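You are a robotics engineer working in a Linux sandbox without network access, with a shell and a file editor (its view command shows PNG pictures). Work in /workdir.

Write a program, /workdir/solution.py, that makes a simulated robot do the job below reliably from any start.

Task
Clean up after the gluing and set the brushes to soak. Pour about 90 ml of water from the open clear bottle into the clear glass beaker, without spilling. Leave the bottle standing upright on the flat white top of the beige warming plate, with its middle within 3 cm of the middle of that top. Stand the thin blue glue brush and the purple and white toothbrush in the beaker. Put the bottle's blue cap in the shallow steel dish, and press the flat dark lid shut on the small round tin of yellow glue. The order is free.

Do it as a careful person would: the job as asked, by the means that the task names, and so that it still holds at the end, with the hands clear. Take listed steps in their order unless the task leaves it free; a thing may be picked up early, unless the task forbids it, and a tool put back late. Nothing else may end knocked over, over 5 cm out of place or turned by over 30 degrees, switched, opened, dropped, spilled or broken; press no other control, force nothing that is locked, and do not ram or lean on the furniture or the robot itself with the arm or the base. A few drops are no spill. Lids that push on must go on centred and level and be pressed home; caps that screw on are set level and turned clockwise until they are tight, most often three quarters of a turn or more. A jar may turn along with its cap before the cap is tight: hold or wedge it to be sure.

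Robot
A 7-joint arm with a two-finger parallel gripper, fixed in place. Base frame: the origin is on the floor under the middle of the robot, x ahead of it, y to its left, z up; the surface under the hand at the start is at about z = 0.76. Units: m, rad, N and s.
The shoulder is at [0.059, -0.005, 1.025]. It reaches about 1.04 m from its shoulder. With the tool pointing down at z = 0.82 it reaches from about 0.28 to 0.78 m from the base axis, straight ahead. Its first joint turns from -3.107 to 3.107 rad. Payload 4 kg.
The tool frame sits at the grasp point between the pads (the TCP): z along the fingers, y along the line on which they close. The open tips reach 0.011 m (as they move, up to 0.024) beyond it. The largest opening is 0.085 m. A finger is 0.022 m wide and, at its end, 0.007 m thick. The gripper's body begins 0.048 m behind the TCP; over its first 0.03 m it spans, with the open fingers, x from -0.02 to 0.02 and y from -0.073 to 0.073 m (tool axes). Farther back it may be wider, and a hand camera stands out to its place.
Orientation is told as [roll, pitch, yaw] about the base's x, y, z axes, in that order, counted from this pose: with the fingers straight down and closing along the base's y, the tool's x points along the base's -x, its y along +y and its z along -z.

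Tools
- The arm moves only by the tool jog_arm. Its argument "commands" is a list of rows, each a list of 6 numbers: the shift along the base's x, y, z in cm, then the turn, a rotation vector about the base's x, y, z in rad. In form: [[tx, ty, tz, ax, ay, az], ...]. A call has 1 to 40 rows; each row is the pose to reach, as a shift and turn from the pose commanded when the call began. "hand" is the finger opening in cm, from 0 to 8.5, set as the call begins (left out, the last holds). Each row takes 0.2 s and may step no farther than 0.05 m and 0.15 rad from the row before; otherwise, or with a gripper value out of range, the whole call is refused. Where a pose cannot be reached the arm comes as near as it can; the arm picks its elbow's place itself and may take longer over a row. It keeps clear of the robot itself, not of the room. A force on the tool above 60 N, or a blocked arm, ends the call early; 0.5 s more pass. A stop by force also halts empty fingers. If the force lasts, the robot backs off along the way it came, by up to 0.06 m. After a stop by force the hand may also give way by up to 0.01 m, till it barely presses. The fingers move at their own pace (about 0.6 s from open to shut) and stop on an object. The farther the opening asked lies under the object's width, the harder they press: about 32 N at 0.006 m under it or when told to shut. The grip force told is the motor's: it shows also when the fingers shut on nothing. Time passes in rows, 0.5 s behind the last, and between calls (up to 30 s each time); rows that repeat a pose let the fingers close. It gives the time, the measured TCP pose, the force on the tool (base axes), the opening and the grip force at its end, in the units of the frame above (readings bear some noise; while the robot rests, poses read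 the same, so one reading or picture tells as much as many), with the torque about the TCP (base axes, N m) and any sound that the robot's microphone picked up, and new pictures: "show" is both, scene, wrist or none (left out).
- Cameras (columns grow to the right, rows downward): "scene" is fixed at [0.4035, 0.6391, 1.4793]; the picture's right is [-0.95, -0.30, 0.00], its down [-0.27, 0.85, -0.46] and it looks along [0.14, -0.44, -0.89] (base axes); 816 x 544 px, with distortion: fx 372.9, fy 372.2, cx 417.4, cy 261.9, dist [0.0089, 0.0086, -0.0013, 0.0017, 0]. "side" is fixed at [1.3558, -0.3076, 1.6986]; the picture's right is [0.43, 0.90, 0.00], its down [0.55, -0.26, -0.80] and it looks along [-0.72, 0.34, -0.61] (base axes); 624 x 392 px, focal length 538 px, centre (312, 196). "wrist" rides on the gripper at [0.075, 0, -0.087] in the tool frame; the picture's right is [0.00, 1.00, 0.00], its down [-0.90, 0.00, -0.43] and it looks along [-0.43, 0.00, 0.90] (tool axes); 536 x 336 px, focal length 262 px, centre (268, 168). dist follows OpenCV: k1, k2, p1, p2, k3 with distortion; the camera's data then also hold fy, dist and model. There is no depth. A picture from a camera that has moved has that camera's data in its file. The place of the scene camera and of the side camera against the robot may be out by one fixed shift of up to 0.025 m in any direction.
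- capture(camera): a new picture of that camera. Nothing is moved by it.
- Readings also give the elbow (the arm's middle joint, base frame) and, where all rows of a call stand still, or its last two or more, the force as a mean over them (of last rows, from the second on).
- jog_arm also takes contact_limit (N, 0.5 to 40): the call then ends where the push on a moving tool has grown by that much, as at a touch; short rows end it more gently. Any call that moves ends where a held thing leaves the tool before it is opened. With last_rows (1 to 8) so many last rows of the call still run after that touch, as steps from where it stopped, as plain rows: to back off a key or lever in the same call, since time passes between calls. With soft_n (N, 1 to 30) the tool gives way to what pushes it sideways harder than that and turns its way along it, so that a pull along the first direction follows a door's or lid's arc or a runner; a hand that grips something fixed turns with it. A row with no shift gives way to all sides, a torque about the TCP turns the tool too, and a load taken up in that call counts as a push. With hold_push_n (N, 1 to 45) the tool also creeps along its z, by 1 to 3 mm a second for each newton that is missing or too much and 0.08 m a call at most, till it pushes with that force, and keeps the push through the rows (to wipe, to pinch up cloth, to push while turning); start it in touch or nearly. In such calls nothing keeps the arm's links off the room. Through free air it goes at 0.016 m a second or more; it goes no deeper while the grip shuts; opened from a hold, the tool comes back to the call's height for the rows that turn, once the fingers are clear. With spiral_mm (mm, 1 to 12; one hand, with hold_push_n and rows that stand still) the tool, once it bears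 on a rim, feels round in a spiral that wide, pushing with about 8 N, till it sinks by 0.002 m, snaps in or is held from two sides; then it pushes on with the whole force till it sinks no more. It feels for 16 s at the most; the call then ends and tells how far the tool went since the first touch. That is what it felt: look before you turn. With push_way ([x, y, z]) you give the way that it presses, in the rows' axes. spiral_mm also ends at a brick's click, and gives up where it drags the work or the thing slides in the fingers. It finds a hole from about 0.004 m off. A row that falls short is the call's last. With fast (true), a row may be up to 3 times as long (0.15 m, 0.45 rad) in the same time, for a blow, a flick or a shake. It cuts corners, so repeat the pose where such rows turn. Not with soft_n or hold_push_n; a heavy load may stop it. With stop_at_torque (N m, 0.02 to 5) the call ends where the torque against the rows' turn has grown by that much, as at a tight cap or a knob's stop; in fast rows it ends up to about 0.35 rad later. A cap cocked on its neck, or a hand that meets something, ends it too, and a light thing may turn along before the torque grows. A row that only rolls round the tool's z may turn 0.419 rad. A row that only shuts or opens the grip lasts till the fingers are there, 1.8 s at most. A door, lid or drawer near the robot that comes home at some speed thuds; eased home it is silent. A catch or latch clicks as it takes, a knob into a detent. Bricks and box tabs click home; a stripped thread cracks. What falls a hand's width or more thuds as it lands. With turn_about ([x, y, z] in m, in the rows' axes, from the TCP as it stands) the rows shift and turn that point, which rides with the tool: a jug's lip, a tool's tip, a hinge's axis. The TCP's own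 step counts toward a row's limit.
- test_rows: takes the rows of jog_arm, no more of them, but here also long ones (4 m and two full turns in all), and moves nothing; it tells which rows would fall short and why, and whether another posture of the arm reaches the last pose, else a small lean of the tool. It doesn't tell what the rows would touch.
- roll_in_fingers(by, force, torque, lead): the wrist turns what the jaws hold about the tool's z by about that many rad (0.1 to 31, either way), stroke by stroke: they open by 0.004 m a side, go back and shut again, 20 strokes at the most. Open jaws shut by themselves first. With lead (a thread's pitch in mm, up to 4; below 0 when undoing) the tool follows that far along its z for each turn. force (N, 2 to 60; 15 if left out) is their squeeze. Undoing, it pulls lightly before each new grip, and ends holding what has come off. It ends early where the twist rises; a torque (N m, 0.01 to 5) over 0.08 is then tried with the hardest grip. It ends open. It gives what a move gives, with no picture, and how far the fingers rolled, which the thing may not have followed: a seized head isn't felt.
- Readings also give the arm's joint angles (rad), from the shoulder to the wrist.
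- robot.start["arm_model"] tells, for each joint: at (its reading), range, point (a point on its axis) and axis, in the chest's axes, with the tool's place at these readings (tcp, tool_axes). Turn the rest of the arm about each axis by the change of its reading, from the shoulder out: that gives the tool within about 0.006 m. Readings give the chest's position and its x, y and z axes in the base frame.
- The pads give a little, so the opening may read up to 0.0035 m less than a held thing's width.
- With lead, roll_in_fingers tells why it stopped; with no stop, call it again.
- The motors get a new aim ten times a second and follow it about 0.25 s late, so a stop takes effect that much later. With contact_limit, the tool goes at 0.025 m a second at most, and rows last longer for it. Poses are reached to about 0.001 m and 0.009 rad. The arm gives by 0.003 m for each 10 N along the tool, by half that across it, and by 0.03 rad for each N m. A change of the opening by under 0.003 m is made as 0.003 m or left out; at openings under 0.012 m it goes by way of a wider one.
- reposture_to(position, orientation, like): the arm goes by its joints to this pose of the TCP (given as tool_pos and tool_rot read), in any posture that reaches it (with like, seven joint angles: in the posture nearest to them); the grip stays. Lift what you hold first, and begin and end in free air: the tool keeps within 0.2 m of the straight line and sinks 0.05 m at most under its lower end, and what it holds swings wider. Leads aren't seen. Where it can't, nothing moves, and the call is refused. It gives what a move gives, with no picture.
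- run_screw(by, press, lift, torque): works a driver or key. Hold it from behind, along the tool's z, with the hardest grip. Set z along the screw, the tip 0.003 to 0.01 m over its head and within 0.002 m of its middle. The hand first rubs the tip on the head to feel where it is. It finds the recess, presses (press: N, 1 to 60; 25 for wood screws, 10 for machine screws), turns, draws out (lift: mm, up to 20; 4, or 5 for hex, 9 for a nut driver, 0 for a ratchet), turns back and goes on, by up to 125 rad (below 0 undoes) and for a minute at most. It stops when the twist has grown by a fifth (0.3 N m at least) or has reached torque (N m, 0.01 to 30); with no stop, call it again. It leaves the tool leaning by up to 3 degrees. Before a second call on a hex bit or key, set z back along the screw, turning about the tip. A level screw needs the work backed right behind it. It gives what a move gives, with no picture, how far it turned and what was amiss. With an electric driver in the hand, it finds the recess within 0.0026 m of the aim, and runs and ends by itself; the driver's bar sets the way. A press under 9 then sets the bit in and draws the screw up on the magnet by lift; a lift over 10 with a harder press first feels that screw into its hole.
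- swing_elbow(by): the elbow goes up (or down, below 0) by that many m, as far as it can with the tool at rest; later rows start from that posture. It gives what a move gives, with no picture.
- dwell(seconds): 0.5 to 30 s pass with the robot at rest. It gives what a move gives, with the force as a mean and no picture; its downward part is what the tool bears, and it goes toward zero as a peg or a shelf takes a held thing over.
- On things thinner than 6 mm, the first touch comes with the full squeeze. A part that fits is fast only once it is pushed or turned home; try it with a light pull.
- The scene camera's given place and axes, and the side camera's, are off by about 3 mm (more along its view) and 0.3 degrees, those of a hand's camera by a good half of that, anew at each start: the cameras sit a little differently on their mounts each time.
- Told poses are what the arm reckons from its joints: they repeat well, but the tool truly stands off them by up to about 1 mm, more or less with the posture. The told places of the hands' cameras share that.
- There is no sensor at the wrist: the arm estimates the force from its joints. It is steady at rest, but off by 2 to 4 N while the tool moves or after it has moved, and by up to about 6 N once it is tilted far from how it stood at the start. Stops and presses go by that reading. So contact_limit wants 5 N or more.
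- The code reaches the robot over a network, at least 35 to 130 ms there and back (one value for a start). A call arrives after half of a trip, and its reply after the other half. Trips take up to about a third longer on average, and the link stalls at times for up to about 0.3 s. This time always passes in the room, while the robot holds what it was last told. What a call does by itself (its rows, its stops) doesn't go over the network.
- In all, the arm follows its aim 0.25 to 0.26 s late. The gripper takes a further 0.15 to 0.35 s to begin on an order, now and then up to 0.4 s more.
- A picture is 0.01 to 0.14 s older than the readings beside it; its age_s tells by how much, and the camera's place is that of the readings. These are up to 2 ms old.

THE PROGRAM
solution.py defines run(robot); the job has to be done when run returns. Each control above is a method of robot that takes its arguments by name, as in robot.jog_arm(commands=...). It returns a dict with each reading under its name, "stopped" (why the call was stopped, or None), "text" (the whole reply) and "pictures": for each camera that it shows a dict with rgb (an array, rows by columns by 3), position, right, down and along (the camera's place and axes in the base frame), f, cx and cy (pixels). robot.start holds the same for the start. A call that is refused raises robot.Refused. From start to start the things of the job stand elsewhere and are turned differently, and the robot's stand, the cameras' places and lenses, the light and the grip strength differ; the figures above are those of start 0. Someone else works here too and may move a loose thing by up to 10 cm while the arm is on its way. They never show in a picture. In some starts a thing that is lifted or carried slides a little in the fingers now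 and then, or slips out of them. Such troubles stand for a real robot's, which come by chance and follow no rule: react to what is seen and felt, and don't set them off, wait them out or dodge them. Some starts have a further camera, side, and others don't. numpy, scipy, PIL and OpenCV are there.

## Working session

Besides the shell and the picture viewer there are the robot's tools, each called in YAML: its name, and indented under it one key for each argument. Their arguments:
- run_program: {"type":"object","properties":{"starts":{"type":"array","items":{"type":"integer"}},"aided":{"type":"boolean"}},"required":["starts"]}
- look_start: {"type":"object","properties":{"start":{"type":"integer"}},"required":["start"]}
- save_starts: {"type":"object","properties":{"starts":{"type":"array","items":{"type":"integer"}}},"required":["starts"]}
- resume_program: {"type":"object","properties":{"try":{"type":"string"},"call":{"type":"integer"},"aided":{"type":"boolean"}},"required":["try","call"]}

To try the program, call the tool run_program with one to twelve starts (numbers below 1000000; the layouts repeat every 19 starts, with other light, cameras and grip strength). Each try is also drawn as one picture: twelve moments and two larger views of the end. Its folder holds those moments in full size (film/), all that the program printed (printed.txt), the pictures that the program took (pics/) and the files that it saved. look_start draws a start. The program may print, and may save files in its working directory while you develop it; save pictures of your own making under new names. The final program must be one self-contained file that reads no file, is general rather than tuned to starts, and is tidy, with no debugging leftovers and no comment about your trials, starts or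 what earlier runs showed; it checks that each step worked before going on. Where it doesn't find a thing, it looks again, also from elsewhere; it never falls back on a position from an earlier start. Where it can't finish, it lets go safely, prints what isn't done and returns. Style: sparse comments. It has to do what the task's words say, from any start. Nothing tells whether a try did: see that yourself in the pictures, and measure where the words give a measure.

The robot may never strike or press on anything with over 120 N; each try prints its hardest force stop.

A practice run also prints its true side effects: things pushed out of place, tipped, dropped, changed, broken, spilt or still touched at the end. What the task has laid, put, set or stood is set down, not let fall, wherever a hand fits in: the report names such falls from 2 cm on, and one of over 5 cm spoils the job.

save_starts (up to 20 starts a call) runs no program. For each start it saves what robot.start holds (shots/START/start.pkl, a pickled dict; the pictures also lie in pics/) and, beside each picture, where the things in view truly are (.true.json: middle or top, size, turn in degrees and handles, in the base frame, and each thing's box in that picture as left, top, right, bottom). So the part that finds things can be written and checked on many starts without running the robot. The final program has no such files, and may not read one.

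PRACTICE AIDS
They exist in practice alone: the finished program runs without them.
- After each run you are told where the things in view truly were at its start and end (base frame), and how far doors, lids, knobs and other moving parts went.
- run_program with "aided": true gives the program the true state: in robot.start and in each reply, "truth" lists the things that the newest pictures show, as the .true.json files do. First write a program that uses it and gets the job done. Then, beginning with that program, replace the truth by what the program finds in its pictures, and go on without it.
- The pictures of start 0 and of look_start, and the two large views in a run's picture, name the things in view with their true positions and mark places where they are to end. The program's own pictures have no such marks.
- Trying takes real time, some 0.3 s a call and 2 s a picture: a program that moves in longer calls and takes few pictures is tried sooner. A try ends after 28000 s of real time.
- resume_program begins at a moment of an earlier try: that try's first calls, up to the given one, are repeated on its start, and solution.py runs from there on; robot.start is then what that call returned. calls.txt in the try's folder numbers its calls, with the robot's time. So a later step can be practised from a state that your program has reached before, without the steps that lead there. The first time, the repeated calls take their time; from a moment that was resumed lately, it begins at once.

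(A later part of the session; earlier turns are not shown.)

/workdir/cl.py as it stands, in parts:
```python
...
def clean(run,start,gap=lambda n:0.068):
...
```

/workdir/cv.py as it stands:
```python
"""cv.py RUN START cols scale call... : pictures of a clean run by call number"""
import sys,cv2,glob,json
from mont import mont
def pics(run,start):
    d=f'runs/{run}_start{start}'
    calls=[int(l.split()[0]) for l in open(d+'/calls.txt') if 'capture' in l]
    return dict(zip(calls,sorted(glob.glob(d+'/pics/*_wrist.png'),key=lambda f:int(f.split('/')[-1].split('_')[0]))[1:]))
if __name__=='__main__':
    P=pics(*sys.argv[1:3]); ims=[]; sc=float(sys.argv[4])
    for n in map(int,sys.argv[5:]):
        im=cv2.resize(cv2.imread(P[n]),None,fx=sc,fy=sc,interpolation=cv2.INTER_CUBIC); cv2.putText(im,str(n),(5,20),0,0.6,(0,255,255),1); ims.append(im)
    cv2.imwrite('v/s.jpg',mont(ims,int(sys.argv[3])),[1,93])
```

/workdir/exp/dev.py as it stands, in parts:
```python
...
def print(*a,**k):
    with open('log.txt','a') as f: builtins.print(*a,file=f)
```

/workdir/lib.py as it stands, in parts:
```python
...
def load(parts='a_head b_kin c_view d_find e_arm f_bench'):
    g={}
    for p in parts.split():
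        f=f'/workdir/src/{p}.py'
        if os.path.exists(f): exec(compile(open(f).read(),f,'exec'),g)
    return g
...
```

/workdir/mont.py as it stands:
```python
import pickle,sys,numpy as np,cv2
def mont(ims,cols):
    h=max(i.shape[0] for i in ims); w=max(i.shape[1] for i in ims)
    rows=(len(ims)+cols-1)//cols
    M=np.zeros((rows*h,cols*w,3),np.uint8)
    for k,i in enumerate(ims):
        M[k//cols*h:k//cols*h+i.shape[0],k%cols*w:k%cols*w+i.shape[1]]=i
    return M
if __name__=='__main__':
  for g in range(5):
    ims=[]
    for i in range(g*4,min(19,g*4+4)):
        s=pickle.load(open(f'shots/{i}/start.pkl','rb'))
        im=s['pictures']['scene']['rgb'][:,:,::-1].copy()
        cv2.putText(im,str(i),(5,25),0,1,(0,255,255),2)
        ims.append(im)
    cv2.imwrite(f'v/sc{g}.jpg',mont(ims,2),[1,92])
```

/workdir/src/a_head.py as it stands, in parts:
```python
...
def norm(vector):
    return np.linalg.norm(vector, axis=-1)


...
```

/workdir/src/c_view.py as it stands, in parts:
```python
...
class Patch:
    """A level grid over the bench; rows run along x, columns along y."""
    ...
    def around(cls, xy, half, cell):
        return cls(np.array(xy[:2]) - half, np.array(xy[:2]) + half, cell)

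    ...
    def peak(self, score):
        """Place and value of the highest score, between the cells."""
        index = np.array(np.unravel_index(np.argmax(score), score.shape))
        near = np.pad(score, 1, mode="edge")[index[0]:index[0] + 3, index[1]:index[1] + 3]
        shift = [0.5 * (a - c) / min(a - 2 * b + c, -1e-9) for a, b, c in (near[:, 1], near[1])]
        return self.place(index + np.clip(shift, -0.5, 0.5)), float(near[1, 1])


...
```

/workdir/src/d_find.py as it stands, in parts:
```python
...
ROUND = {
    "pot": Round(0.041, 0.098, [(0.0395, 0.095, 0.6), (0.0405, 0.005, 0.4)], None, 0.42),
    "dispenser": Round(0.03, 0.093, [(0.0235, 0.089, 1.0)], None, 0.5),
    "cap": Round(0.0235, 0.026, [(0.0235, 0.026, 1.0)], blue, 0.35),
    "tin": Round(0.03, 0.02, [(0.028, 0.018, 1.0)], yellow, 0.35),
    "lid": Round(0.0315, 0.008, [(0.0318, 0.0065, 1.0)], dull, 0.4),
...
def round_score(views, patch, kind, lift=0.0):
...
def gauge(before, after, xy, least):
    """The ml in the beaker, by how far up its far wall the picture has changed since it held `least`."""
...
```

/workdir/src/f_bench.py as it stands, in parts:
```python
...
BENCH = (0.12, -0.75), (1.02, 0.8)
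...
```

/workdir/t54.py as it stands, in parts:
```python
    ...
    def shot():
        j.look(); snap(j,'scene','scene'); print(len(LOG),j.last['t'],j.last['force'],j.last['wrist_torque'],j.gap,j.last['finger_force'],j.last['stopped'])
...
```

View /workdir/v/s.jpg

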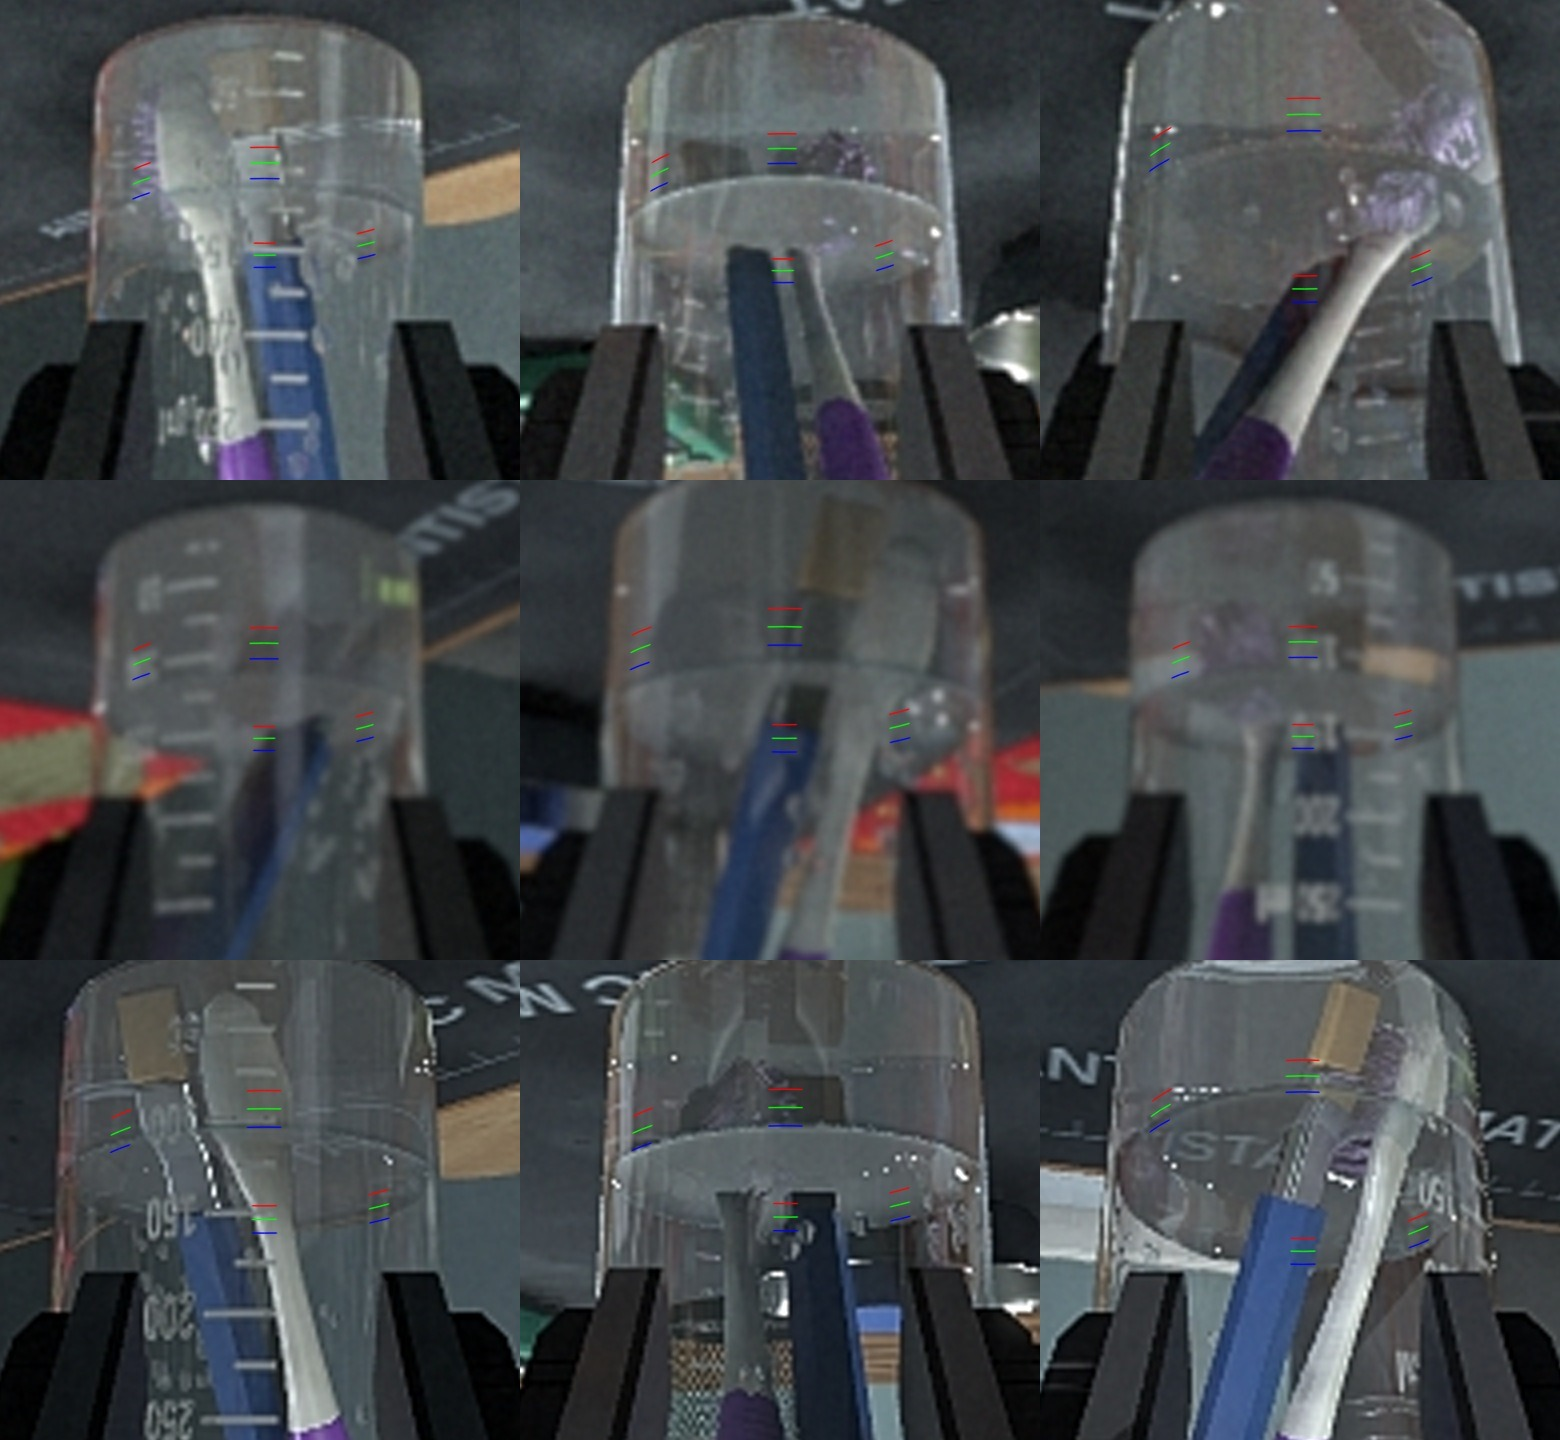

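```bash
cd /workdir; grep -n "def gauge" -B42 -A45 src/d_find.py
```

```text
443-def bottle_over(xy, head, tilt):
444-    """Pose of the bottle with its lip over the middle of the beaker and its wall clear of the rim."""
445-    down = np.linspace(0, LIP[2], 273)
446-    out = np.interp(down, [0.024, 0.048], [0.002, 0.017])
447-    spare = np.interp(tilt, [0.6, 1.3], [0.022, 0.0])
448-    over = down * np.sin(tilt) - out * np.cos(tilt) < 0.044 + spare
449-    drop = max((down * np.cos(tilt) + out * np.sin(tilt))[over].max(), 0.007)
450-    frame = about_z(head) @ about_y(tilt)
451-    return at_height(xy, ROUND["beaker"].height + drop + 0.008 + spare) - apply(frame, LIP), frame
452-
453-
454-def exposed_like(view, other):
455-    return view.rgb * np.median((other.rgb + 5) / (view.rgb + 5), (0, 1))
456-
457-
458-def stirring(first, second, lip):
459-    """How far the change between two views below the lip stands out from their noise."""
460-    change = norm(cv2.GaussianBlur(second.rgb - exposed_like(first, second), (0, 0), 1.5))
461-    aside = unit(np.cross(lip - first.position, UP))
462-    across, down = np.meshgrid(np.linspace(-0.008, 0.008, 41), np.linspace(-0.001, 0.03, 61))
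463-    near = first.at(change, lip + across[..., None] * aside - down[..., None] * UP)
464-    return np.percentile(near, 97) / (np.median(change) + 0.5)
465-
466-
467-def rim_seen(view, xy):
468-    """True if the beaker's rim, or the part of it that is in view, lies there."""
469-    patch = Patch.around(xy, 0.042, 0.001)
470-    total, count = ring_votes([view], patch, *ROUND["beaker"].rings[0][:2])
471-    return (total / np.maximum(count, 0.25))[norm(patch.places() - xy) < 0.007].max() > 0.35
472-
473-
474-def beaker_middle(views, xy, way):
475-    """The beaker's place along the way of sight, more exactly, by the dark line of its near rim."""
476-    trials = at_height(xy, ROUND["beaker"].height) + np.linspace(-0.003, 0.003, 61)[:, None] * heading(way)
477-    arc, darkness = heading(way + np.linspace(-1.1, 1.1, 61)), 0
478-    for view in views:
479-        grey = np.log(cv2.GaussianBlur(view.rgb.mean(-1), (0, 0), 0.7) + 10)
480-        inner, rim, outer = (view.at(grey, trials[:, None] - (BEAKER_WALL + off) * arc) for off in (-0.002, 0, 0.002))
481-        darkness = darkness + np.tanh((np.minimum(inner, outer) - rim) / 0.15).mean(1)
482-    return trials[np.argmax(darkness), :2]
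483-
484-
485:def gauge(before, after, xy, least):
486-    """The ml in the beaker, by how far up its far wall the picture has changed since it held `least`."""
487-    amounts, way = np.arange(least, 180.0, 0.5), bearing(at_height(xy, 0.0) - after.position)
488-    levels = at_height(beaker_middle([before, after], xy, way), BEAKER_FLOOR + amounts * 1e-6 / (np.pi * BORE ** 2))
489-    points, old = levels[:, None] + BEAKER_WALL * heading(way + np.linspace(-0.9, 0.9, 61)), exposed_like(before, after)
490-    change = norm(ndimage.gaussian_filter(after.at(after.rgb, points) - before.at(old, points), (1, 1.5, 0), mode="nearest"))
491-    texture = before.at(cv2.GaussianBlur(norm(cv2.morphologyEx(old, cv2.MORPH_GRADIENT, np.ones((3, 3)))), (0, 0), 1.0), points)
492-    trust = 1 / (1 + (texture / 40) ** 2)
493-    wet = (trust * (ramp(change - 0.15 * texture, 4, 14) - 0.5)).sum(1) / (trust.sum(1) + 3)
494-    return float(amounts[np.argmax(np.cumsum(wet))])
```

```bash
cd /workdir && grep -n "VOLUMES\|TILTS\|def tilt_for\|def volume_at\|def bottle_over\|^LIP\|^BORE\|BEAKER_FLOOR" src/*.py | cut -c1-220; grep -n "def bottle_over" -B30 -A12 src/g_hand.py src/d_find.py src/a_head.py| cut -c1-200; cat lib.py | head -60; cat t110.py; cat runs/039_start77007/pics/$(ls runs/039_start77007/pics | grep wrist.json | sed -n 30p)
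```

```text
src/d_find.py:419:BORE, BEAKER_WALL, BEAKER_FLOOR = 0.0326, 0.0345, 0.002
src/d_find.py:420:LIP = np.array([0.018, 0.0, 0.136])
src/d_find.py:421:TILTS = np.arange(0.7, 1.91, 0.01)
src/d_find.py:432:VOLUMES = np.array([volume_left(tilt) for tilt in TILTS])
src/d_find.py:435:def volume_at(tilt):
src/d_find.py:436:    return float(np.interp(tilt, TILTS, VOLUMES))
src/d_find.py:439:def tilt_for(left):
src/d_find.py:440:    return float(np.interp(-left, -VOLUMES, TILTS))
src/d_find.py:443:def bottle_over(xy, head, tilt):
src/d_find.py:488:    levels = at_height(beaker_middle([before, after], xy, way), BEAKER_FLOOR + amounts * 1e-6 / (np.pi * BORE ** 2))
src/h_job.py:22:                for tilt in np.linspace(LOOK_TILT, TILTS[-1], 8)]
src/h_job.py:89:            while not self.left and now < TILTS[-1]:
src/h_job.py:94:            had, amount = self.left or VOLUMES[-1], np.interp(WANTED_ML - self.poured, [5, 30, 90], [2, 25, 63])
src/h_job.py:123:            if self.poured > WANTED_ML - 5 or self.left < VOLUMES[-1] + 0.1:
src/d_find.py-413-                           np.full(3, 0.002), (2.4, 1.6, 1.6))
src/d_find.py-414-    return xy + offsets[:2] if share > 0.4 else xy
src/d_find.py-415-
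src/d_find.py-416-
src/d_find.py-417-# ---------------------------------------------------------------- water
src/d_find.py-418-
src/d_find.py-419-BORE, BEAKER_WALL, BEAKER_FLOOR = 0.0326, 0.0345, 0.002
src/d_find.py-420-LIP = np.array([0.018, 0.0, 0.136])
src/d_find.py-421-TILTS = np.arange(0.7, 1.91, 0.01)
src/d_find.py-422-
src/d_find.py-423-
src/d_find.py-424-def volume_left(tilt):
src/d_find.py-425-    """The ml that the bottle keeps at this tilt."""
src/d_find.py-426-    x, z = grid(np.arange(-0.03275, 0.033, 0.0005), np.arange(0.00325, 0.136, 0.0005))
src/d_find.py-427-    width = 2 * np.sqrt(np.maximum(np.interp(z, [0.088, 0.112], [0.033, 0.0155]) ** 2 - x ** 2, 0))
src/d_find.py-428-    weir = max(h * np.cos(tilt) - 0.0155 * np.sin(tilt) for h in (0.112, 0.136)) + 0.001
src/d_find.py-429-    return 0.25 * (width * ramp(weir - z * np.cos(tilt) + x * np.sin(tilt), -0.0005, 0.0005)).sum()
src/d_find.py-430-
src/d_find.py-431-
src/d_find.py-432-VOLUMES = np.array([volume_left(tilt) for tilt in TILTS])
src/d_find.py-433-
src/d_find.py-434-
src/d_find.py-435-def volume_at(tilt):
src/d_find.py-436-    return float(np.interp(tilt, TILTS, VOLUMES))
src/d_find.py-437-
src/d_find.py-438-
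src/d_find.py-439-def tilt_for(left):
src/d_find.py-440-    return float(np.interp(-left, -VOLUMES, TILTS))
src/d_find.py-441-
src/d_find.py-442-
src/d_find.py:443:def bottle_over(xy, head, tilt):
src/d_find.py-444-    """Pose of the bottle with its lip over the middle of the beaker and its wall clear of the rim."""
src/d_find.py-445-    down = np.linspace(0, LIP[2], 273)
src/d_find.py-446-    out = np.interp(down, [0.024, 0.048], [0.002, 0.017])
src/d_find.py-447-    spare = np.interp(tilt, [0.6, 1.3], [0.022, 0.0])
src/d_find.py-448-    over = down * np.sin(tilt) - out * np.cos(tilt) < 0.044 + spare
src/d_find.py-449-    drop = max((down * np.cos(tilt) + out * np.sin(tilt))[over].max(), 0.007)
src/d_find.py-450-    frame = about_z(head) @ about_y(tilt)
src/d_find.py-451-    return at_height(xy, ROUND["beaker"].height + drop + 0.008 + spare) - apply(frame, LIP), frame
src/d_find.py-452-
src/d_find.py-453-
src/d_find.py-454-def exposed_like(view, other):
src/d_find.py-455-    return view.rgb * np.median((other.rgb + 5) / (view.rgb + 5), (0, 1))
import pickle,glob,os,sys,time
import numpy as np
def load(parts='a_head b_kin c_view d_find e_arm f_bench'):
    g={}
    for p in parts.split():
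        f=f'/workdir/src/{p}.py'
        if os.path.exists(f): exec(compile(open(f).read(),f,'exec'),g)
    return g
G=load(); globals().update({k:v for k,v in G.items() if not k.startswith('__')})
NAMES=dict(bottle='rinse bottle',beaker='lab beaker',cap='cap',dish='screw dish',tin='tin of ultraviolet glue',lid='glue tin lid',pot='tool pot',plate='warming plate')
NAMES.update({'glue brush':'glue brush','toothbrush':'toothbrush'})
def scan(f,n=None):
    L=pickle.load(open(f,'rb'))[:n]; T={}
    for l in L:
        for x in l['truth'] or []: T.setdefault(x['name'],dict(x,centre=x.get('centre',x.get('top'))))
    return [View(l['pic'],l['pose'],l['gap']) for l in L],{k:T[v] for k,v in NAMES.items() if v in T}
SCANS=sorted(glob.glob('/workdir/runs/009_*/log.pkl'))
OLD=sorted(glob.glob('/workdir/runs/007_*/log.pkl'))
def log(f):
    """log entries with calibrated views l['v'] and truth dict l['T']"""
    L=pickle.load(open(f if '/' in f else sorted(glob.glob(f'/workdir/runs/*_start{f}/log.pkl'))[-1],'rb'))
    m=mount_error([View(l['pic'],l['pose'],l['gap']) for l in L[:20] if l['gap']>.084]); inv={v:k for k,v in NAMES.items()}
    for l in L:
        l['v']=View(l['pic'],l['pose'],l['gap'],m); l['T']={inv[x['name']]:dict(x,centre=np.array(x.get('centre',x.get('top')))) for x in l['truth'] or [] if x['name'] in inv}
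    return L
"""t110.py RUN: last views of the tin and the beaker in each clean try"""
from cl import *
from mont import mont
ims=[]
for d in sorted(glob.glob(f'runs/{sys.argv[1]}_*')):
    V=clean(sys.argv[1],d.split('start')[1],lambda n:.03); N=sorted(V); S=[V[n] for n in N[:20]]
    xy,_=Patch(*BENCH,.003).peak(round_score(S,Patch(*BENCH,.003),ROUND['tin'])); row=[]
    vs=[V[n] for n in N[-14:] if norm(V[n].pixels(at_height(xy,.02))-[268,130])<110 and norm(V[n].position-at_height(xy,0))<.45][-2:]
    near=Patch.around(xy,.055,.001)
    c=near.peak(round_score(vs,near,ROUND['lid'],.013))[0]
    pl,R=fit_disc(vs,at_height(c,.021),ROUND['lid'])
    print(d[-5:],len(vs),'lid lift',round(1000*(pl[2]-TABLE),1),'tilt',round(np.degrees(np.arccos(R[2,2]))))
    x,y=vs[-1].pixels(at_height(c,.015)); im=cv2.resize(cv2.getRectSubPix(vs[-1].rgb.astype(np.uint8),(80,80),(float(x),float(y)))[...,::-1],None,fx=3,fy=3,interpolation=cv2.INTER_CUBIC)
    cv2.putText(im,d[-5:],(3,15),0,.5,(0,255,255),1); ims.append(im)
cv2.imwrite('v/s.jpg',mont(ims,6),[1,93])
{"position": [0.2999, 0.3391, 0.9699], "right": [0.7112, 0.7029, -0.0002], "down": [0.5712, -0.578, 0.5829], "along": [0.4096, -0.4147, -0.8126], "f": 262.4, "cx": 268.0, "cy": 168.0, "age_s": 0.025}
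```

```bash
cd /workdir && cat cl.py; sed -n 38,140p runs/039_start77007/calls.txt | awk '{printf "%s:%s:%s ", $1,$2,substr($4,1,4)}'; echo; sed -n 380,450p src/h_job.py
```

```text
"""views of a clean run, with the tool pose rebuilt from the camera's data"""
from lib import *
import json
from cv import pics
def clean(run,start,gap=lambda n:0.068):
    out={}
    for n,f in pics(run,start).items():
        j=json.load(open(f[:-3]+'json')); j['rgb']=cv2.imread(f)[:,:,::-1].copy()
        A=np.array([j['right'],j['down'],j['along']]); u,_,vt=np.linalg.svd(A.T@CAMERA_AXES); R=u@vt
        out[n]=(j,(np.array(j['position'])-R@CAMERA_AT,R))
    first=[n for n in out][:20]
    m=mount_error([View(*out[n],.085) for n in first])
    return {n:View(*out[n],.085 if n in first else gap(n),m) for n in out}
38:44.3:capt 39:45.9:repo 40:46.0:capt 41:71.5:jog_ 42:88.4:repo 43:90.5:jog_ 44:90.6:capt 45:91.9:jog_ 46:92.0:capt 47:95.2:jog_ 48:97.4:jog_ 49:99.4:jog_ 50:101.8:jog_ 51:101.9:capt 52:106.7:jog_ 53:108.2:jog_ 54:108.3:capt 55:111.5:jog_ 56:113.9:jog_ 57:114.0:capt 58:115.9:jog_ 59:116.0:capt 60:117.6:dwel 61:117.7:capt 62:119.5:jog_ 63:119.6:capt 64:121.2:dwel 65:121.3:capt 66:123.0:jog_ 67:123.1:capt 68:124.7:dwel 69:124.8:capt 70:126.5:jog_ 71:126.6:capt 72:128.2:dwel 73:128.3:capt 74:129.9:jog_ 75:130.0:capt 76:131.6:dwel 77:131.7:capt 78:133.2:jog_ 79:133.3:capt 80:134.9:dwel 81:135.0:capt 82:136.6:jog_ 83:136.7:capt 84:138.3:dwel 85:138.4:capt 86:139.9:jog_ 87:140.0:capt 88:141.6:dwel 89:141.7:capt 90:143.1:jog_ 91:143.2:capt 92:144.8:dwel 93:144.9:capt 94:146.6:jog_ 95:146.7:capt 96:148.3:dwel 97:148.4:capt 98:150.2:jog_ 99:150.2:capt 100:151.8:dwel 101:151.9:capt 102:153.6:jog_ 103:153.7:capt 104:155.3:dwel 105:155.4:capt 106:157.1:jog_ 107:157.2:capt 108:158.8:dwel 109:158.9:capt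 110:164.0:jog_ 111:168.6:dwel 112:172.6:jog_ 113:175.4:jog_ 114:177.0:dwel 115:177.1:capt 116:180.4:jog_ 117:184.2:jog_ 118:184.3:capt 119:190.4:jog_ 120:195.0:dwel 121:199.2:jog_ 122:201.9:jog_ 123:203.6:dwel 124:203.7:capt 125:205.9:jog_ 126:210.7:jog_ 127:212.5:jog_ 128:212.6:capt 129:214.3:jog_ 130:216.8:jog_ 131:219.0:jog_ 132:221.0:jog_ 133:222.4:jog_ 134:227.4:repo 135:227.6:capt 136:229.2:jog_ 137:229.2:capt 138:233.2:jog_ 139:236.9:repo 140:239.2:jog_ 
            ease = self.ease(*self.end_grasps(name, spot))
            found += [(score + ease, spot)] if ease > IMPOSSIBLE else []
            if len(found) == 12:
                break
        for _, spot in sorted(found, key=lambda f: -f[0]):
            with suppress(NoWay):
                return self.set_down(spot)
        raise NoWay(f"there is no better place for the {name}")

    def dips(self, name, held):
        """Ways of standing a stick in the beaker, bristles down."""
        kind, xy = STICK[name], self.spots["beaker"].xy
        head, slant, aside = grid(HEADS, [0.05, 0.2, 0.35], [-0.015, 0.015] if self.standing else [0.0])
        balls, empty = with_load(hand_balls(kind.width), name, held), hand_balls(0.03)
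        frame = about_z(head) @ about_y(np.pi / 2 - slant)
        ahead = 0.006 + 0.025 * slant  # a stick that sags in the fingers falls short
        tip = at_height(xy, 0.006) + ahead[:, None] * heading(head) + aside[:, None] * heading(head + np.pi / 2)
        down = compose((tip - kind.length * frame[..., 0], frame), inverse(held))
        cost = -0.3 * slant
        for other in self.standing.values():
            shaft = tip[:, None] - np.linspace(0, kind.length, 12)[:, None] * frame[:, None, :, 0]
            offset = shaft[:, :, None] - (other + np.r_[xy, 0])
            cost = cost + 30 * np.maximum(0.016 - np.hypot(norm(offset[..., :2]), np.maximum(offset[..., 2], 0)).min((1, 2)), 0)
        view = sighting(hand_frame(bearing(down[1][..., 1]) + np.pi / 2, CAMERA_TILT), at_height(xy, 0.095), 0.26, 0.32, 0.1)
        hover, away = raised(down, 0.115 + 0.035 * len(self.standing)), backed(down, 0.04)
        return [Leg(self.overhead(view), balls, [name]), Leg(view, balls, [name]), Leg(hover, balls, [name]),
                Leg(down, empty), Leg(away, empty), Leg(raised(away, 0.115), empty)], cost

    def soak(self, name):
        self.need(name, "beaker")
        if not self.possible(*self.end_grasps(name, self.spots[name])):
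            self.pick_stick(name, self.any_grasps)
            self.lay_handy(name)
        self.pick_stick(name, self.end_grasps)
        _, (hover, down, _, above) = self.approach("beaker", lambda: self.dips(name, self.held))
        self.step_to(hover)
        self.check_hold()
        self.step_to(raised(down, 0.1), step=0.02)
        self.attempt(down, step=0.004, contact_limit=6)
        self.check_hold()
        if self.measured()[0][2] > down[0][2] + 0.025:
            raise Failed(f"the {name} doesn't go into the beaker")
        self.release(None)
        self.stale.add(name)
        self.trail[-1:] = [above]
        self.go(backed(self.pose, 0.04), step=0.015)
        self.retreat()

    def stands(self, name, views):
        xy = self.spots["beaker"].xy
        score, points = find_standing(views, xy, STICK[name])
        self.standing.pop(name, None)
        if score > 0.55:
            self.standing[name] = points - np.r_[xy, 0]
            self.room.cylinders[name] = [(p[:2], 0.008, p[2] - TABLE + 0.004) for p in points[12::2]]
        return name in self.standing

    def soaking(self, name):
        if self.lying(name):
            return False
        self.need("beaker")
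        views = self.inspect(at_height(self.spots["beaker"].xy, 0.08))
        return self.stands(name, views) or self.stands(name, self.revisit("beaker", 0.08))
```

```bash
cd /workdir && cat > t112.py <<'EOF'
"""t112.py RUN: replay the gauge, and the tilts of each pour"""
from cl import *
from mont import mont
out={}
for d in sorted(glob.glob(f'runs/{sys.argv[1]}_*')):
    s=d.split('start')[1]; V=clean(sys.argv[1],s); N=sorted(V); S=[V[n] for n in N[:20]]
    P=Patch(*BENCH,.0025); xy,_=P.peak(round_score(S,P,ROUND['beaker'])); P=Patch.around(xy,.02,.0005); xy,_=P.peak(round_score(S,P,ROUND['beaker']))
    C={int(l.split()[0]):(float(l.split()[1]),l.split()[3]) for l in open(d+'/calls.txt')}
    afters=[n for n in N if C[n-1][1]=='dwell' and C[n-2][1]=='jog_arm' and C[n-3][1]=='jog_arm']
    res=[]
    for a in afters:
        b=min(n for n in N[20:] if norm(V[n].position-V[a].position)<.003)
        res.append((b,a,gauge(V[b],V[a],xy,0.0)))
    tilt=lambda n: np.arccos(np.clip(-V[n].shot[1][1][2,2],-1,1))
    print(s,np.round(xy,3),res)
    out[s]=(xy,[(V[b].shot,V[a].shot,V[a].mount if hasattr(V[a],'mount') else None,b,a) for b,a,_ in res])
EOF
time python t112.py 039; sed -n 1,45p src/c_view.py
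```

```text
77000 [0.57 0.18] [(54, 111, 0.0), (54, 120, 0.0), (54, 129, 0.0)]
77001 [0.586 0.196] [(54, 111, 0.0), (54, 120, 0.0)]
77002 [0.259 0.306] [(54, 111, 0.0), (54, 120, 0.0), (54, 129, 0.0)]
77003 [0.535 0.301] [(54, 119, 0.0), (54, 128, 0.0)]
77004 [0.564 0.221] [(54, 115, 0.0), (54, 124, 0.0)]
77005 [0.454 0.185] [(54, 111, 0.0), (54, 120, 0.0), (54, 129, 0.0)]
77006 [0.588 0.198] [(54, 111, 0.0), (54, 120, 0.0)]
77007 [0.303 0.328] [(54, 115, 32.5), (54, 124, 72.0)]
77008 [0.705 0.257] [(54, 119, 0.0), (54, 128, 0.0)]
77009 [0.297 0.141] [(54, 115, 0.0), (54, 124, 0.0), (54, 133, 0.0)]
77010 [0.383 0.154] [(54, 119, 0.0), (54, 128, 0.0)]
77011 [0.569 0.22 ] [(54, 115, 0.0), (54, 124, 0.0), (54, 133, 0.0)]


# ---------------------------------------------------------------- pictures

class Patch:
    """A level grid over the bench; rows run along x, columns along y."""

    def __init__(self, low, high, cell):
        self.low, self.cell = np.array(low, float), cell
        self.shape = tuple(np.round((np.array(high) - self.low) / cell).astype(int) + 1)

    @classmethod
    def around(cls, xy, half, cell):
        return cls(np.array(xy[:2]) - half, np.array(xy[:2]) + half, cell)

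    def place(self, index):
        return self.low + np.array(index, float) * self.cell

    def places(self):
        return self.place(np.moveaxis(np.indices(self.shape), 0, -1))

    def peak(self, score):
        """Place and value of the highest score, between the cells."""
        index = np.array(np.unravel_index(np.argmax(score), score.shape))
        near = np.pad(score, 1, mode="edge")[index[0]:index[0] + 3, index[1]:index[1] + 3]
        shift = [0.5 * (a - c) / min(a - 2 * b + c, -1e-9) for a, b, c in (near[:, 1], near[1])]
        return self.place(index + np.clip(shift, -0.5, 0.5)), float(near[1, 1])


class View:
    """A picture of the hand camera, without the fingers."""

    def __init__(self, picture, pose, gap, mount=(0.0, 0.0, 0.0)):
        self.shot = picture, pose, gap
        self.rgb = np.ascontiguousarray(picture["rgb"]).astype(np.float32)
        self.position = picture["position"] + pose[1] @ mount
        axes = np.array([picture["right"], picture["down"], picture["along"]], float)
        self.focal = picture["f"]
        lens = np.array([[self.focal, 0, picture["cx"] - 0.5], [0, self.focal, picture["cy"] - 0.5], [0, 0, 1]])
        self.matrix = lens @ axes
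        self.free = np.ones(self.rgb.shape[:2], np.float32)
        for outline in finger_outlines(gap):
            self.hide(pose[0] + outline @ pose[1].T)

    def hide(self, points):
real	0m25.936s
user	0m21.570s
sys	0m1.805s
```

```bash
cd /workdir && cat > t112.py <<'EOF'
"""t112.py RUN: replay the gauge"""
from cl import *
from mont import mont
import json
TRUE={}
for f in glob.glob('shots/*/pics/*scene.true.json'):
    s=int(f.split('/')[1])
    for t in json.load(open(f))['things']:
        if t['name']=='lab beaker': TRUE[s%19]=np.array(t['centre'][:2])
out={}
for run in sys.argv[1:]:
  for d in sorted(glob.glob(f'runs/{run}_*')):
    s=d.split('start')[1]; V=clean(run,s); N=sorted(V); t=TRUE[int(s)%19]
    C={int(l.split()[0]):(float(l.split()[1]),l.split()[3]) for l in open(d+'/calls.txt')}
    afters=[n for n in N if C[n-1][1]=='dwell' and C[n-2][1]=='jog_arm' and C[n-3][1]=='jog_arm']
    res=[]; keep=[]
    for a in afters:
        b=min(n for n in N[20:] if norm(V[n].position-V[a].position)<.003)
        P=Patch.around(t,.012,.001); xy,_=P.peak(round_score([V[b]],P,ROUND['beaker']))
        res.append((b,a,gauge(V[b],V[a],xy,0.0))); keep.append((V[b],V[a],xy,t,b,a))
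    steps=sum(1 for n in N if n<afters[0] and C[n-1][1]=='dwell') if afters else 0
    print(run,s,t,np.round(1000*(xy-t),1),'steps',steps,res,flush=True)
    out[run,s]=[(x.shot,y.shot,y.position,*r) for x,y,*r in keep]
pickle.dump(out,open('/tmp/g_'+'_'.join(sys.argv[1:])+'.pkl','wb'))
EOF
time python t112.py 039
```

```text
039 77000 [0.254 0.345] [-12.5 -11.3] steps 12 [(54, 111, 0.0), (54, 120, 15.5), (54, 129, 23.0)]
039 77001 [0.293 0.346] [-12.5 -12.5] steps 12 [(54, 111, 0.0), (54, 120, 8.0)]
039 77002 [0.273 0.325] [-12.5  12.5] steps 12 [(54, 111, 6.0), (54, 120, 106.0), (54, 129, 114.5)]
039 77003 [0.249 0.466] [12.5 12.5] steps 14 [(54, 119, 20.5), (54, 128, 31.5)]
039 77004 [0.223 0.407] [-12.5  12.5] steps 13 [(54, 115, 0.0), (54, 124, 0.0)]
039 77005 [0.318 0.5  ] [ 12.5 -12.5] steps 12 [(54, 111, 0.0), (54, 120, 16.0), (54, 129, 4.0)]
039 77006 [0.291 0.249] [ 12.5 -12.5] steps 12 [(54, 111, 38.5), (54, 120, 40.0)]
039 77007 [0.312 0.324] [-12.5  12.5] steps 13 [(54, 115, 0.0), (54, 124, 74.0)]
039 77008 [0.381 0.263] [ 12.5 -12.5] steps 14 [(54, 119, 0.0), (54, 128, 78.0)]
039 77009 [0.248 0.3  ] [-12.5  12.5] steps 13 [(54, 115, 2.0), (54, 124, 19.0), (54, 133, 21.5)]
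039 77010 [0.269 0.289] [-12.5  12.5] steps 14 [(54, 119, 41.5), (54, 128, 53.5)]
039 77011 [0.27  0.392] [-12.5  12.5] steps 13 [(54, 115, 0.0), (54, 124, 0.0), (54, 133, 0.0)]
real	0m10.317s
user	0m9.535s
sys	0m0.740s
```

```bash
cd /workdir && sed -i "s/P=Patch.around(t,.012,.001); xy,_=P.peak(round_score(\[V\[b\]\],P,ROUND\['beaker'\]))/P=Patch.around(t,.16,.001); xy,_=P.peak(round_score([V[b]],P,ROUND['beaker'])*(norm(P.places()-t)<.012))/" t112.py && time python t112.py 039 035
```

```text
039 77000 [0.254 0.345] [0.2 3. ] steps 12 [(54, 111, 44.5), (54, 120, 82.5), (54, 129, 88.0)]
039 77001 [0.293 0.346] [-0.1  0. ] steps 12 [(54, 111, 42.0), (54, 120, 86.0)]
039 77002 [0.273 0.325] [0.1 2.7] steps 12 [(54, 111, 55.5), (54, 120, 82.0), (54, 129, 88.0)]
039 77003 [0.249 0.466] [0.4 1.9] steps 14 [(54, 119, 69.0), (54, 128, 96.5)]
039 77004 [0.223 0.407] [ 1.6 -1.9] steps 13 [(54, 115, 60.0), (54, 124, 90.5)]
039 77005 [0.318 0.5  ] [-0.9 -0.1] steps 12 [(54, 111, 60.0), (54, 120, 83.5), (54, 129, 91.0)]
039 77006 [0.291 0.249] [0.  0.9] steps 12 [(54, 111, 55.0), (54, 120, 86.5)]
039 77007 [0.312 0.324] [2.1 1.2] steps 13 [(54, 115, 52.0), (54, 124, 94.5)]
039 77008 [0.381 0.263] [4.5 0.3] steps 14 [(54, 119, 59.0), (54, 128, 88.5)]
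039 77009 [0.248 0.3  ] [1.7 2. ] steps 13 [(54, 115, 46.5), (54, 124, 84.5), (54, 133, 92.0)]
039 77010 [0.269 0.289] [1.8 1.5] steps 14 [(54, 119, 64.5), (54, 128, 91.5)]
039 77011 [0.27  0.392] [-0.1 -2.3] steps 13 [(54, 115, 57.0), (54, 124, 84.0), (54, 133, 84.0)]
035 75000 [ 0.271 -0.188] [-0.3 -1.9] steps 12 [(54, 111, 52.0), (54, 120, 84.5), (54, 129, 90.0)]
035 75001 [0.295 0.12 ] [-0.2  0.1] steps 12 [(54, 111, 47.5), (54, 120, 87.0)]
035 75002 [0.33  0.221] [-1.8  0.3] steps 12 [(54, 111, 44.0), (54, 120, 81.0), (54, 129, 88.5)]
035 75003 [0.269 0.357] [ 1.2 -0.8] steps 14 [(54, 119, 60.0), (54, 128, 90.5)]
035 75004 [0.235 0.367] [-1.4  0.5] steps 12 [(54, 111, 49.0), (54, 120, 81.5), (54, 129, 88.0)]
035 75005 [0.254 0.345] [0.7 3.1] steps 12 [(54, 111, 51.0), (54, 120, 80.5)]
035 75006 [0.293 0.346] [-3.2  0.1] steps 13 [(54, 115, 51.0), (54, 124, 83.5), (54, 133, 88.5)]
035 75007 [0.273 0.325] [0.6 2.9] steps 13 [(54, 115, 55.0), (54, 124, 87.5)]
035 75008 [0.249 0.466] [2.4 0.4] steps 12 [(54, 111, 54.0), (54, 120, 84.0), (54, 129, 86.5)]
035 75009 [0.223 0.407] [ 0.7 -2.7] steps 13 [(54, 115, 61.5), (54, 124, 95.0)]
035 75010 [0.318 0.5  ] [-0.3 -0.3] steps 13 [(54, 115, 58.0), (54, 124, 90.5)]
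035 75011 [0.291 0.249] [0.7 1.1] steps 12 [(54, 111, 54.5), (54, 120, 82.5), (54, 129, 89.0)]
real	0m25.288s
user	0m20.746s
sys	0m1.679s
```

```bash
cd /workdir && cat exp/r_close.py exp/r_move.py; ls runs | awk -F_ '{print $1}' | uniq -c | tr '\n' ';'; ls t6[0-9].py t7[0-9].py t5[0-9].py
```

```text
class Dev2(Job):
    def park_bottle(self):
        super().park_bottle()
        xy=self.spots['beaker'].xy
        head,dep,dist=grid(HEADS,[.3,.4,.5],[.19,.22])
        pose=sighting(hand_frame(head+np.pi,-(np.pi/2-dep-CAMERA_TILT)),at_height(xy,.03),dist[:,None])
        legs=[Leg(self.overhead(pose),hand_balls(OPEN)),Leg(pose,hand_balls(OPEN))]; cost=1.0*dep
        for k in range(2):
            try: i,(_,p)=self.set_out(legs,cost)
            except NoWay: return
            self.step_to(p); self.closeup(); self.retreat(); cost=cost+np.maximum(1.2-np.abs(wrap(head-head[i])),0)
    def closeup(self): self.look()
Job=Dev2
class Dev3(Job):
    def survey(self):
        super().survey()
        rng=np.random.default_rng(int(1e6*abs(self.spots['cap'].xy[0])))
        for name in rng.choice(['bottle','beaker','cap','dish','tin','lid','glue brush','toothbrush'],3,replace=False):
            name=str(name); true=self.spots[name]; body=body_balls(name); del self.room.cylinders[name]; spot=true
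            for _ in range(300):
                d=rng.uniform(.03,.1)*heading(np.array(rng.uniform(0,2*np.pi)))[:2]
                s=Spot(true.xy+d,true.angle+rng.uniform(-.6,.6)*(name in STICK))
                if self.room.clearance(placed(place_at(name,s),body[:,:3]),body[:,3])>.008 and norm(s.xy)<.86: spot=s; break
            g=list(self.ground); self.note(name,spot); self.ground=g
            print('FAKE: ',name,(spot.xy-true.xy).round(3),round(spot.angle-true.angle,2))
Job=Dev3
      1 002;      1 003;      1 004;      1 005;      1 006;      4 007;     12 008;      7 009;      1 010;      6 011;      4 012;      4 013;      8 014;      3 015;     10 016;     12 017;     12 018;      1 019;     12 020;     12 021;     12 022;      4 023;      6 024;     12 025;     12 026;     12 027;      1 028;     12 029;      1 030;      1 031;      4 032;      1 033;      3 034;     12 035;      8 036;      9 037;      9 038;     12 039;      1 040;      1 041;      1 042;      1 043;      1 044;      1 045;      1 046;      1 047;      1 048;      1 049;t50.py
t51.py
t52.py
t53.py
t54.py
t55.py
t56.py
t57.py
t58.py
t59.py
t60.py
t61.py
t62.py
t63.py
t64.py
t65.py
t66.py
t67.py
t68.py
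t69.py
t70.py
t71.py
t72.py
t73.py
t74.py
t75.py
t76.py
t77.py
```

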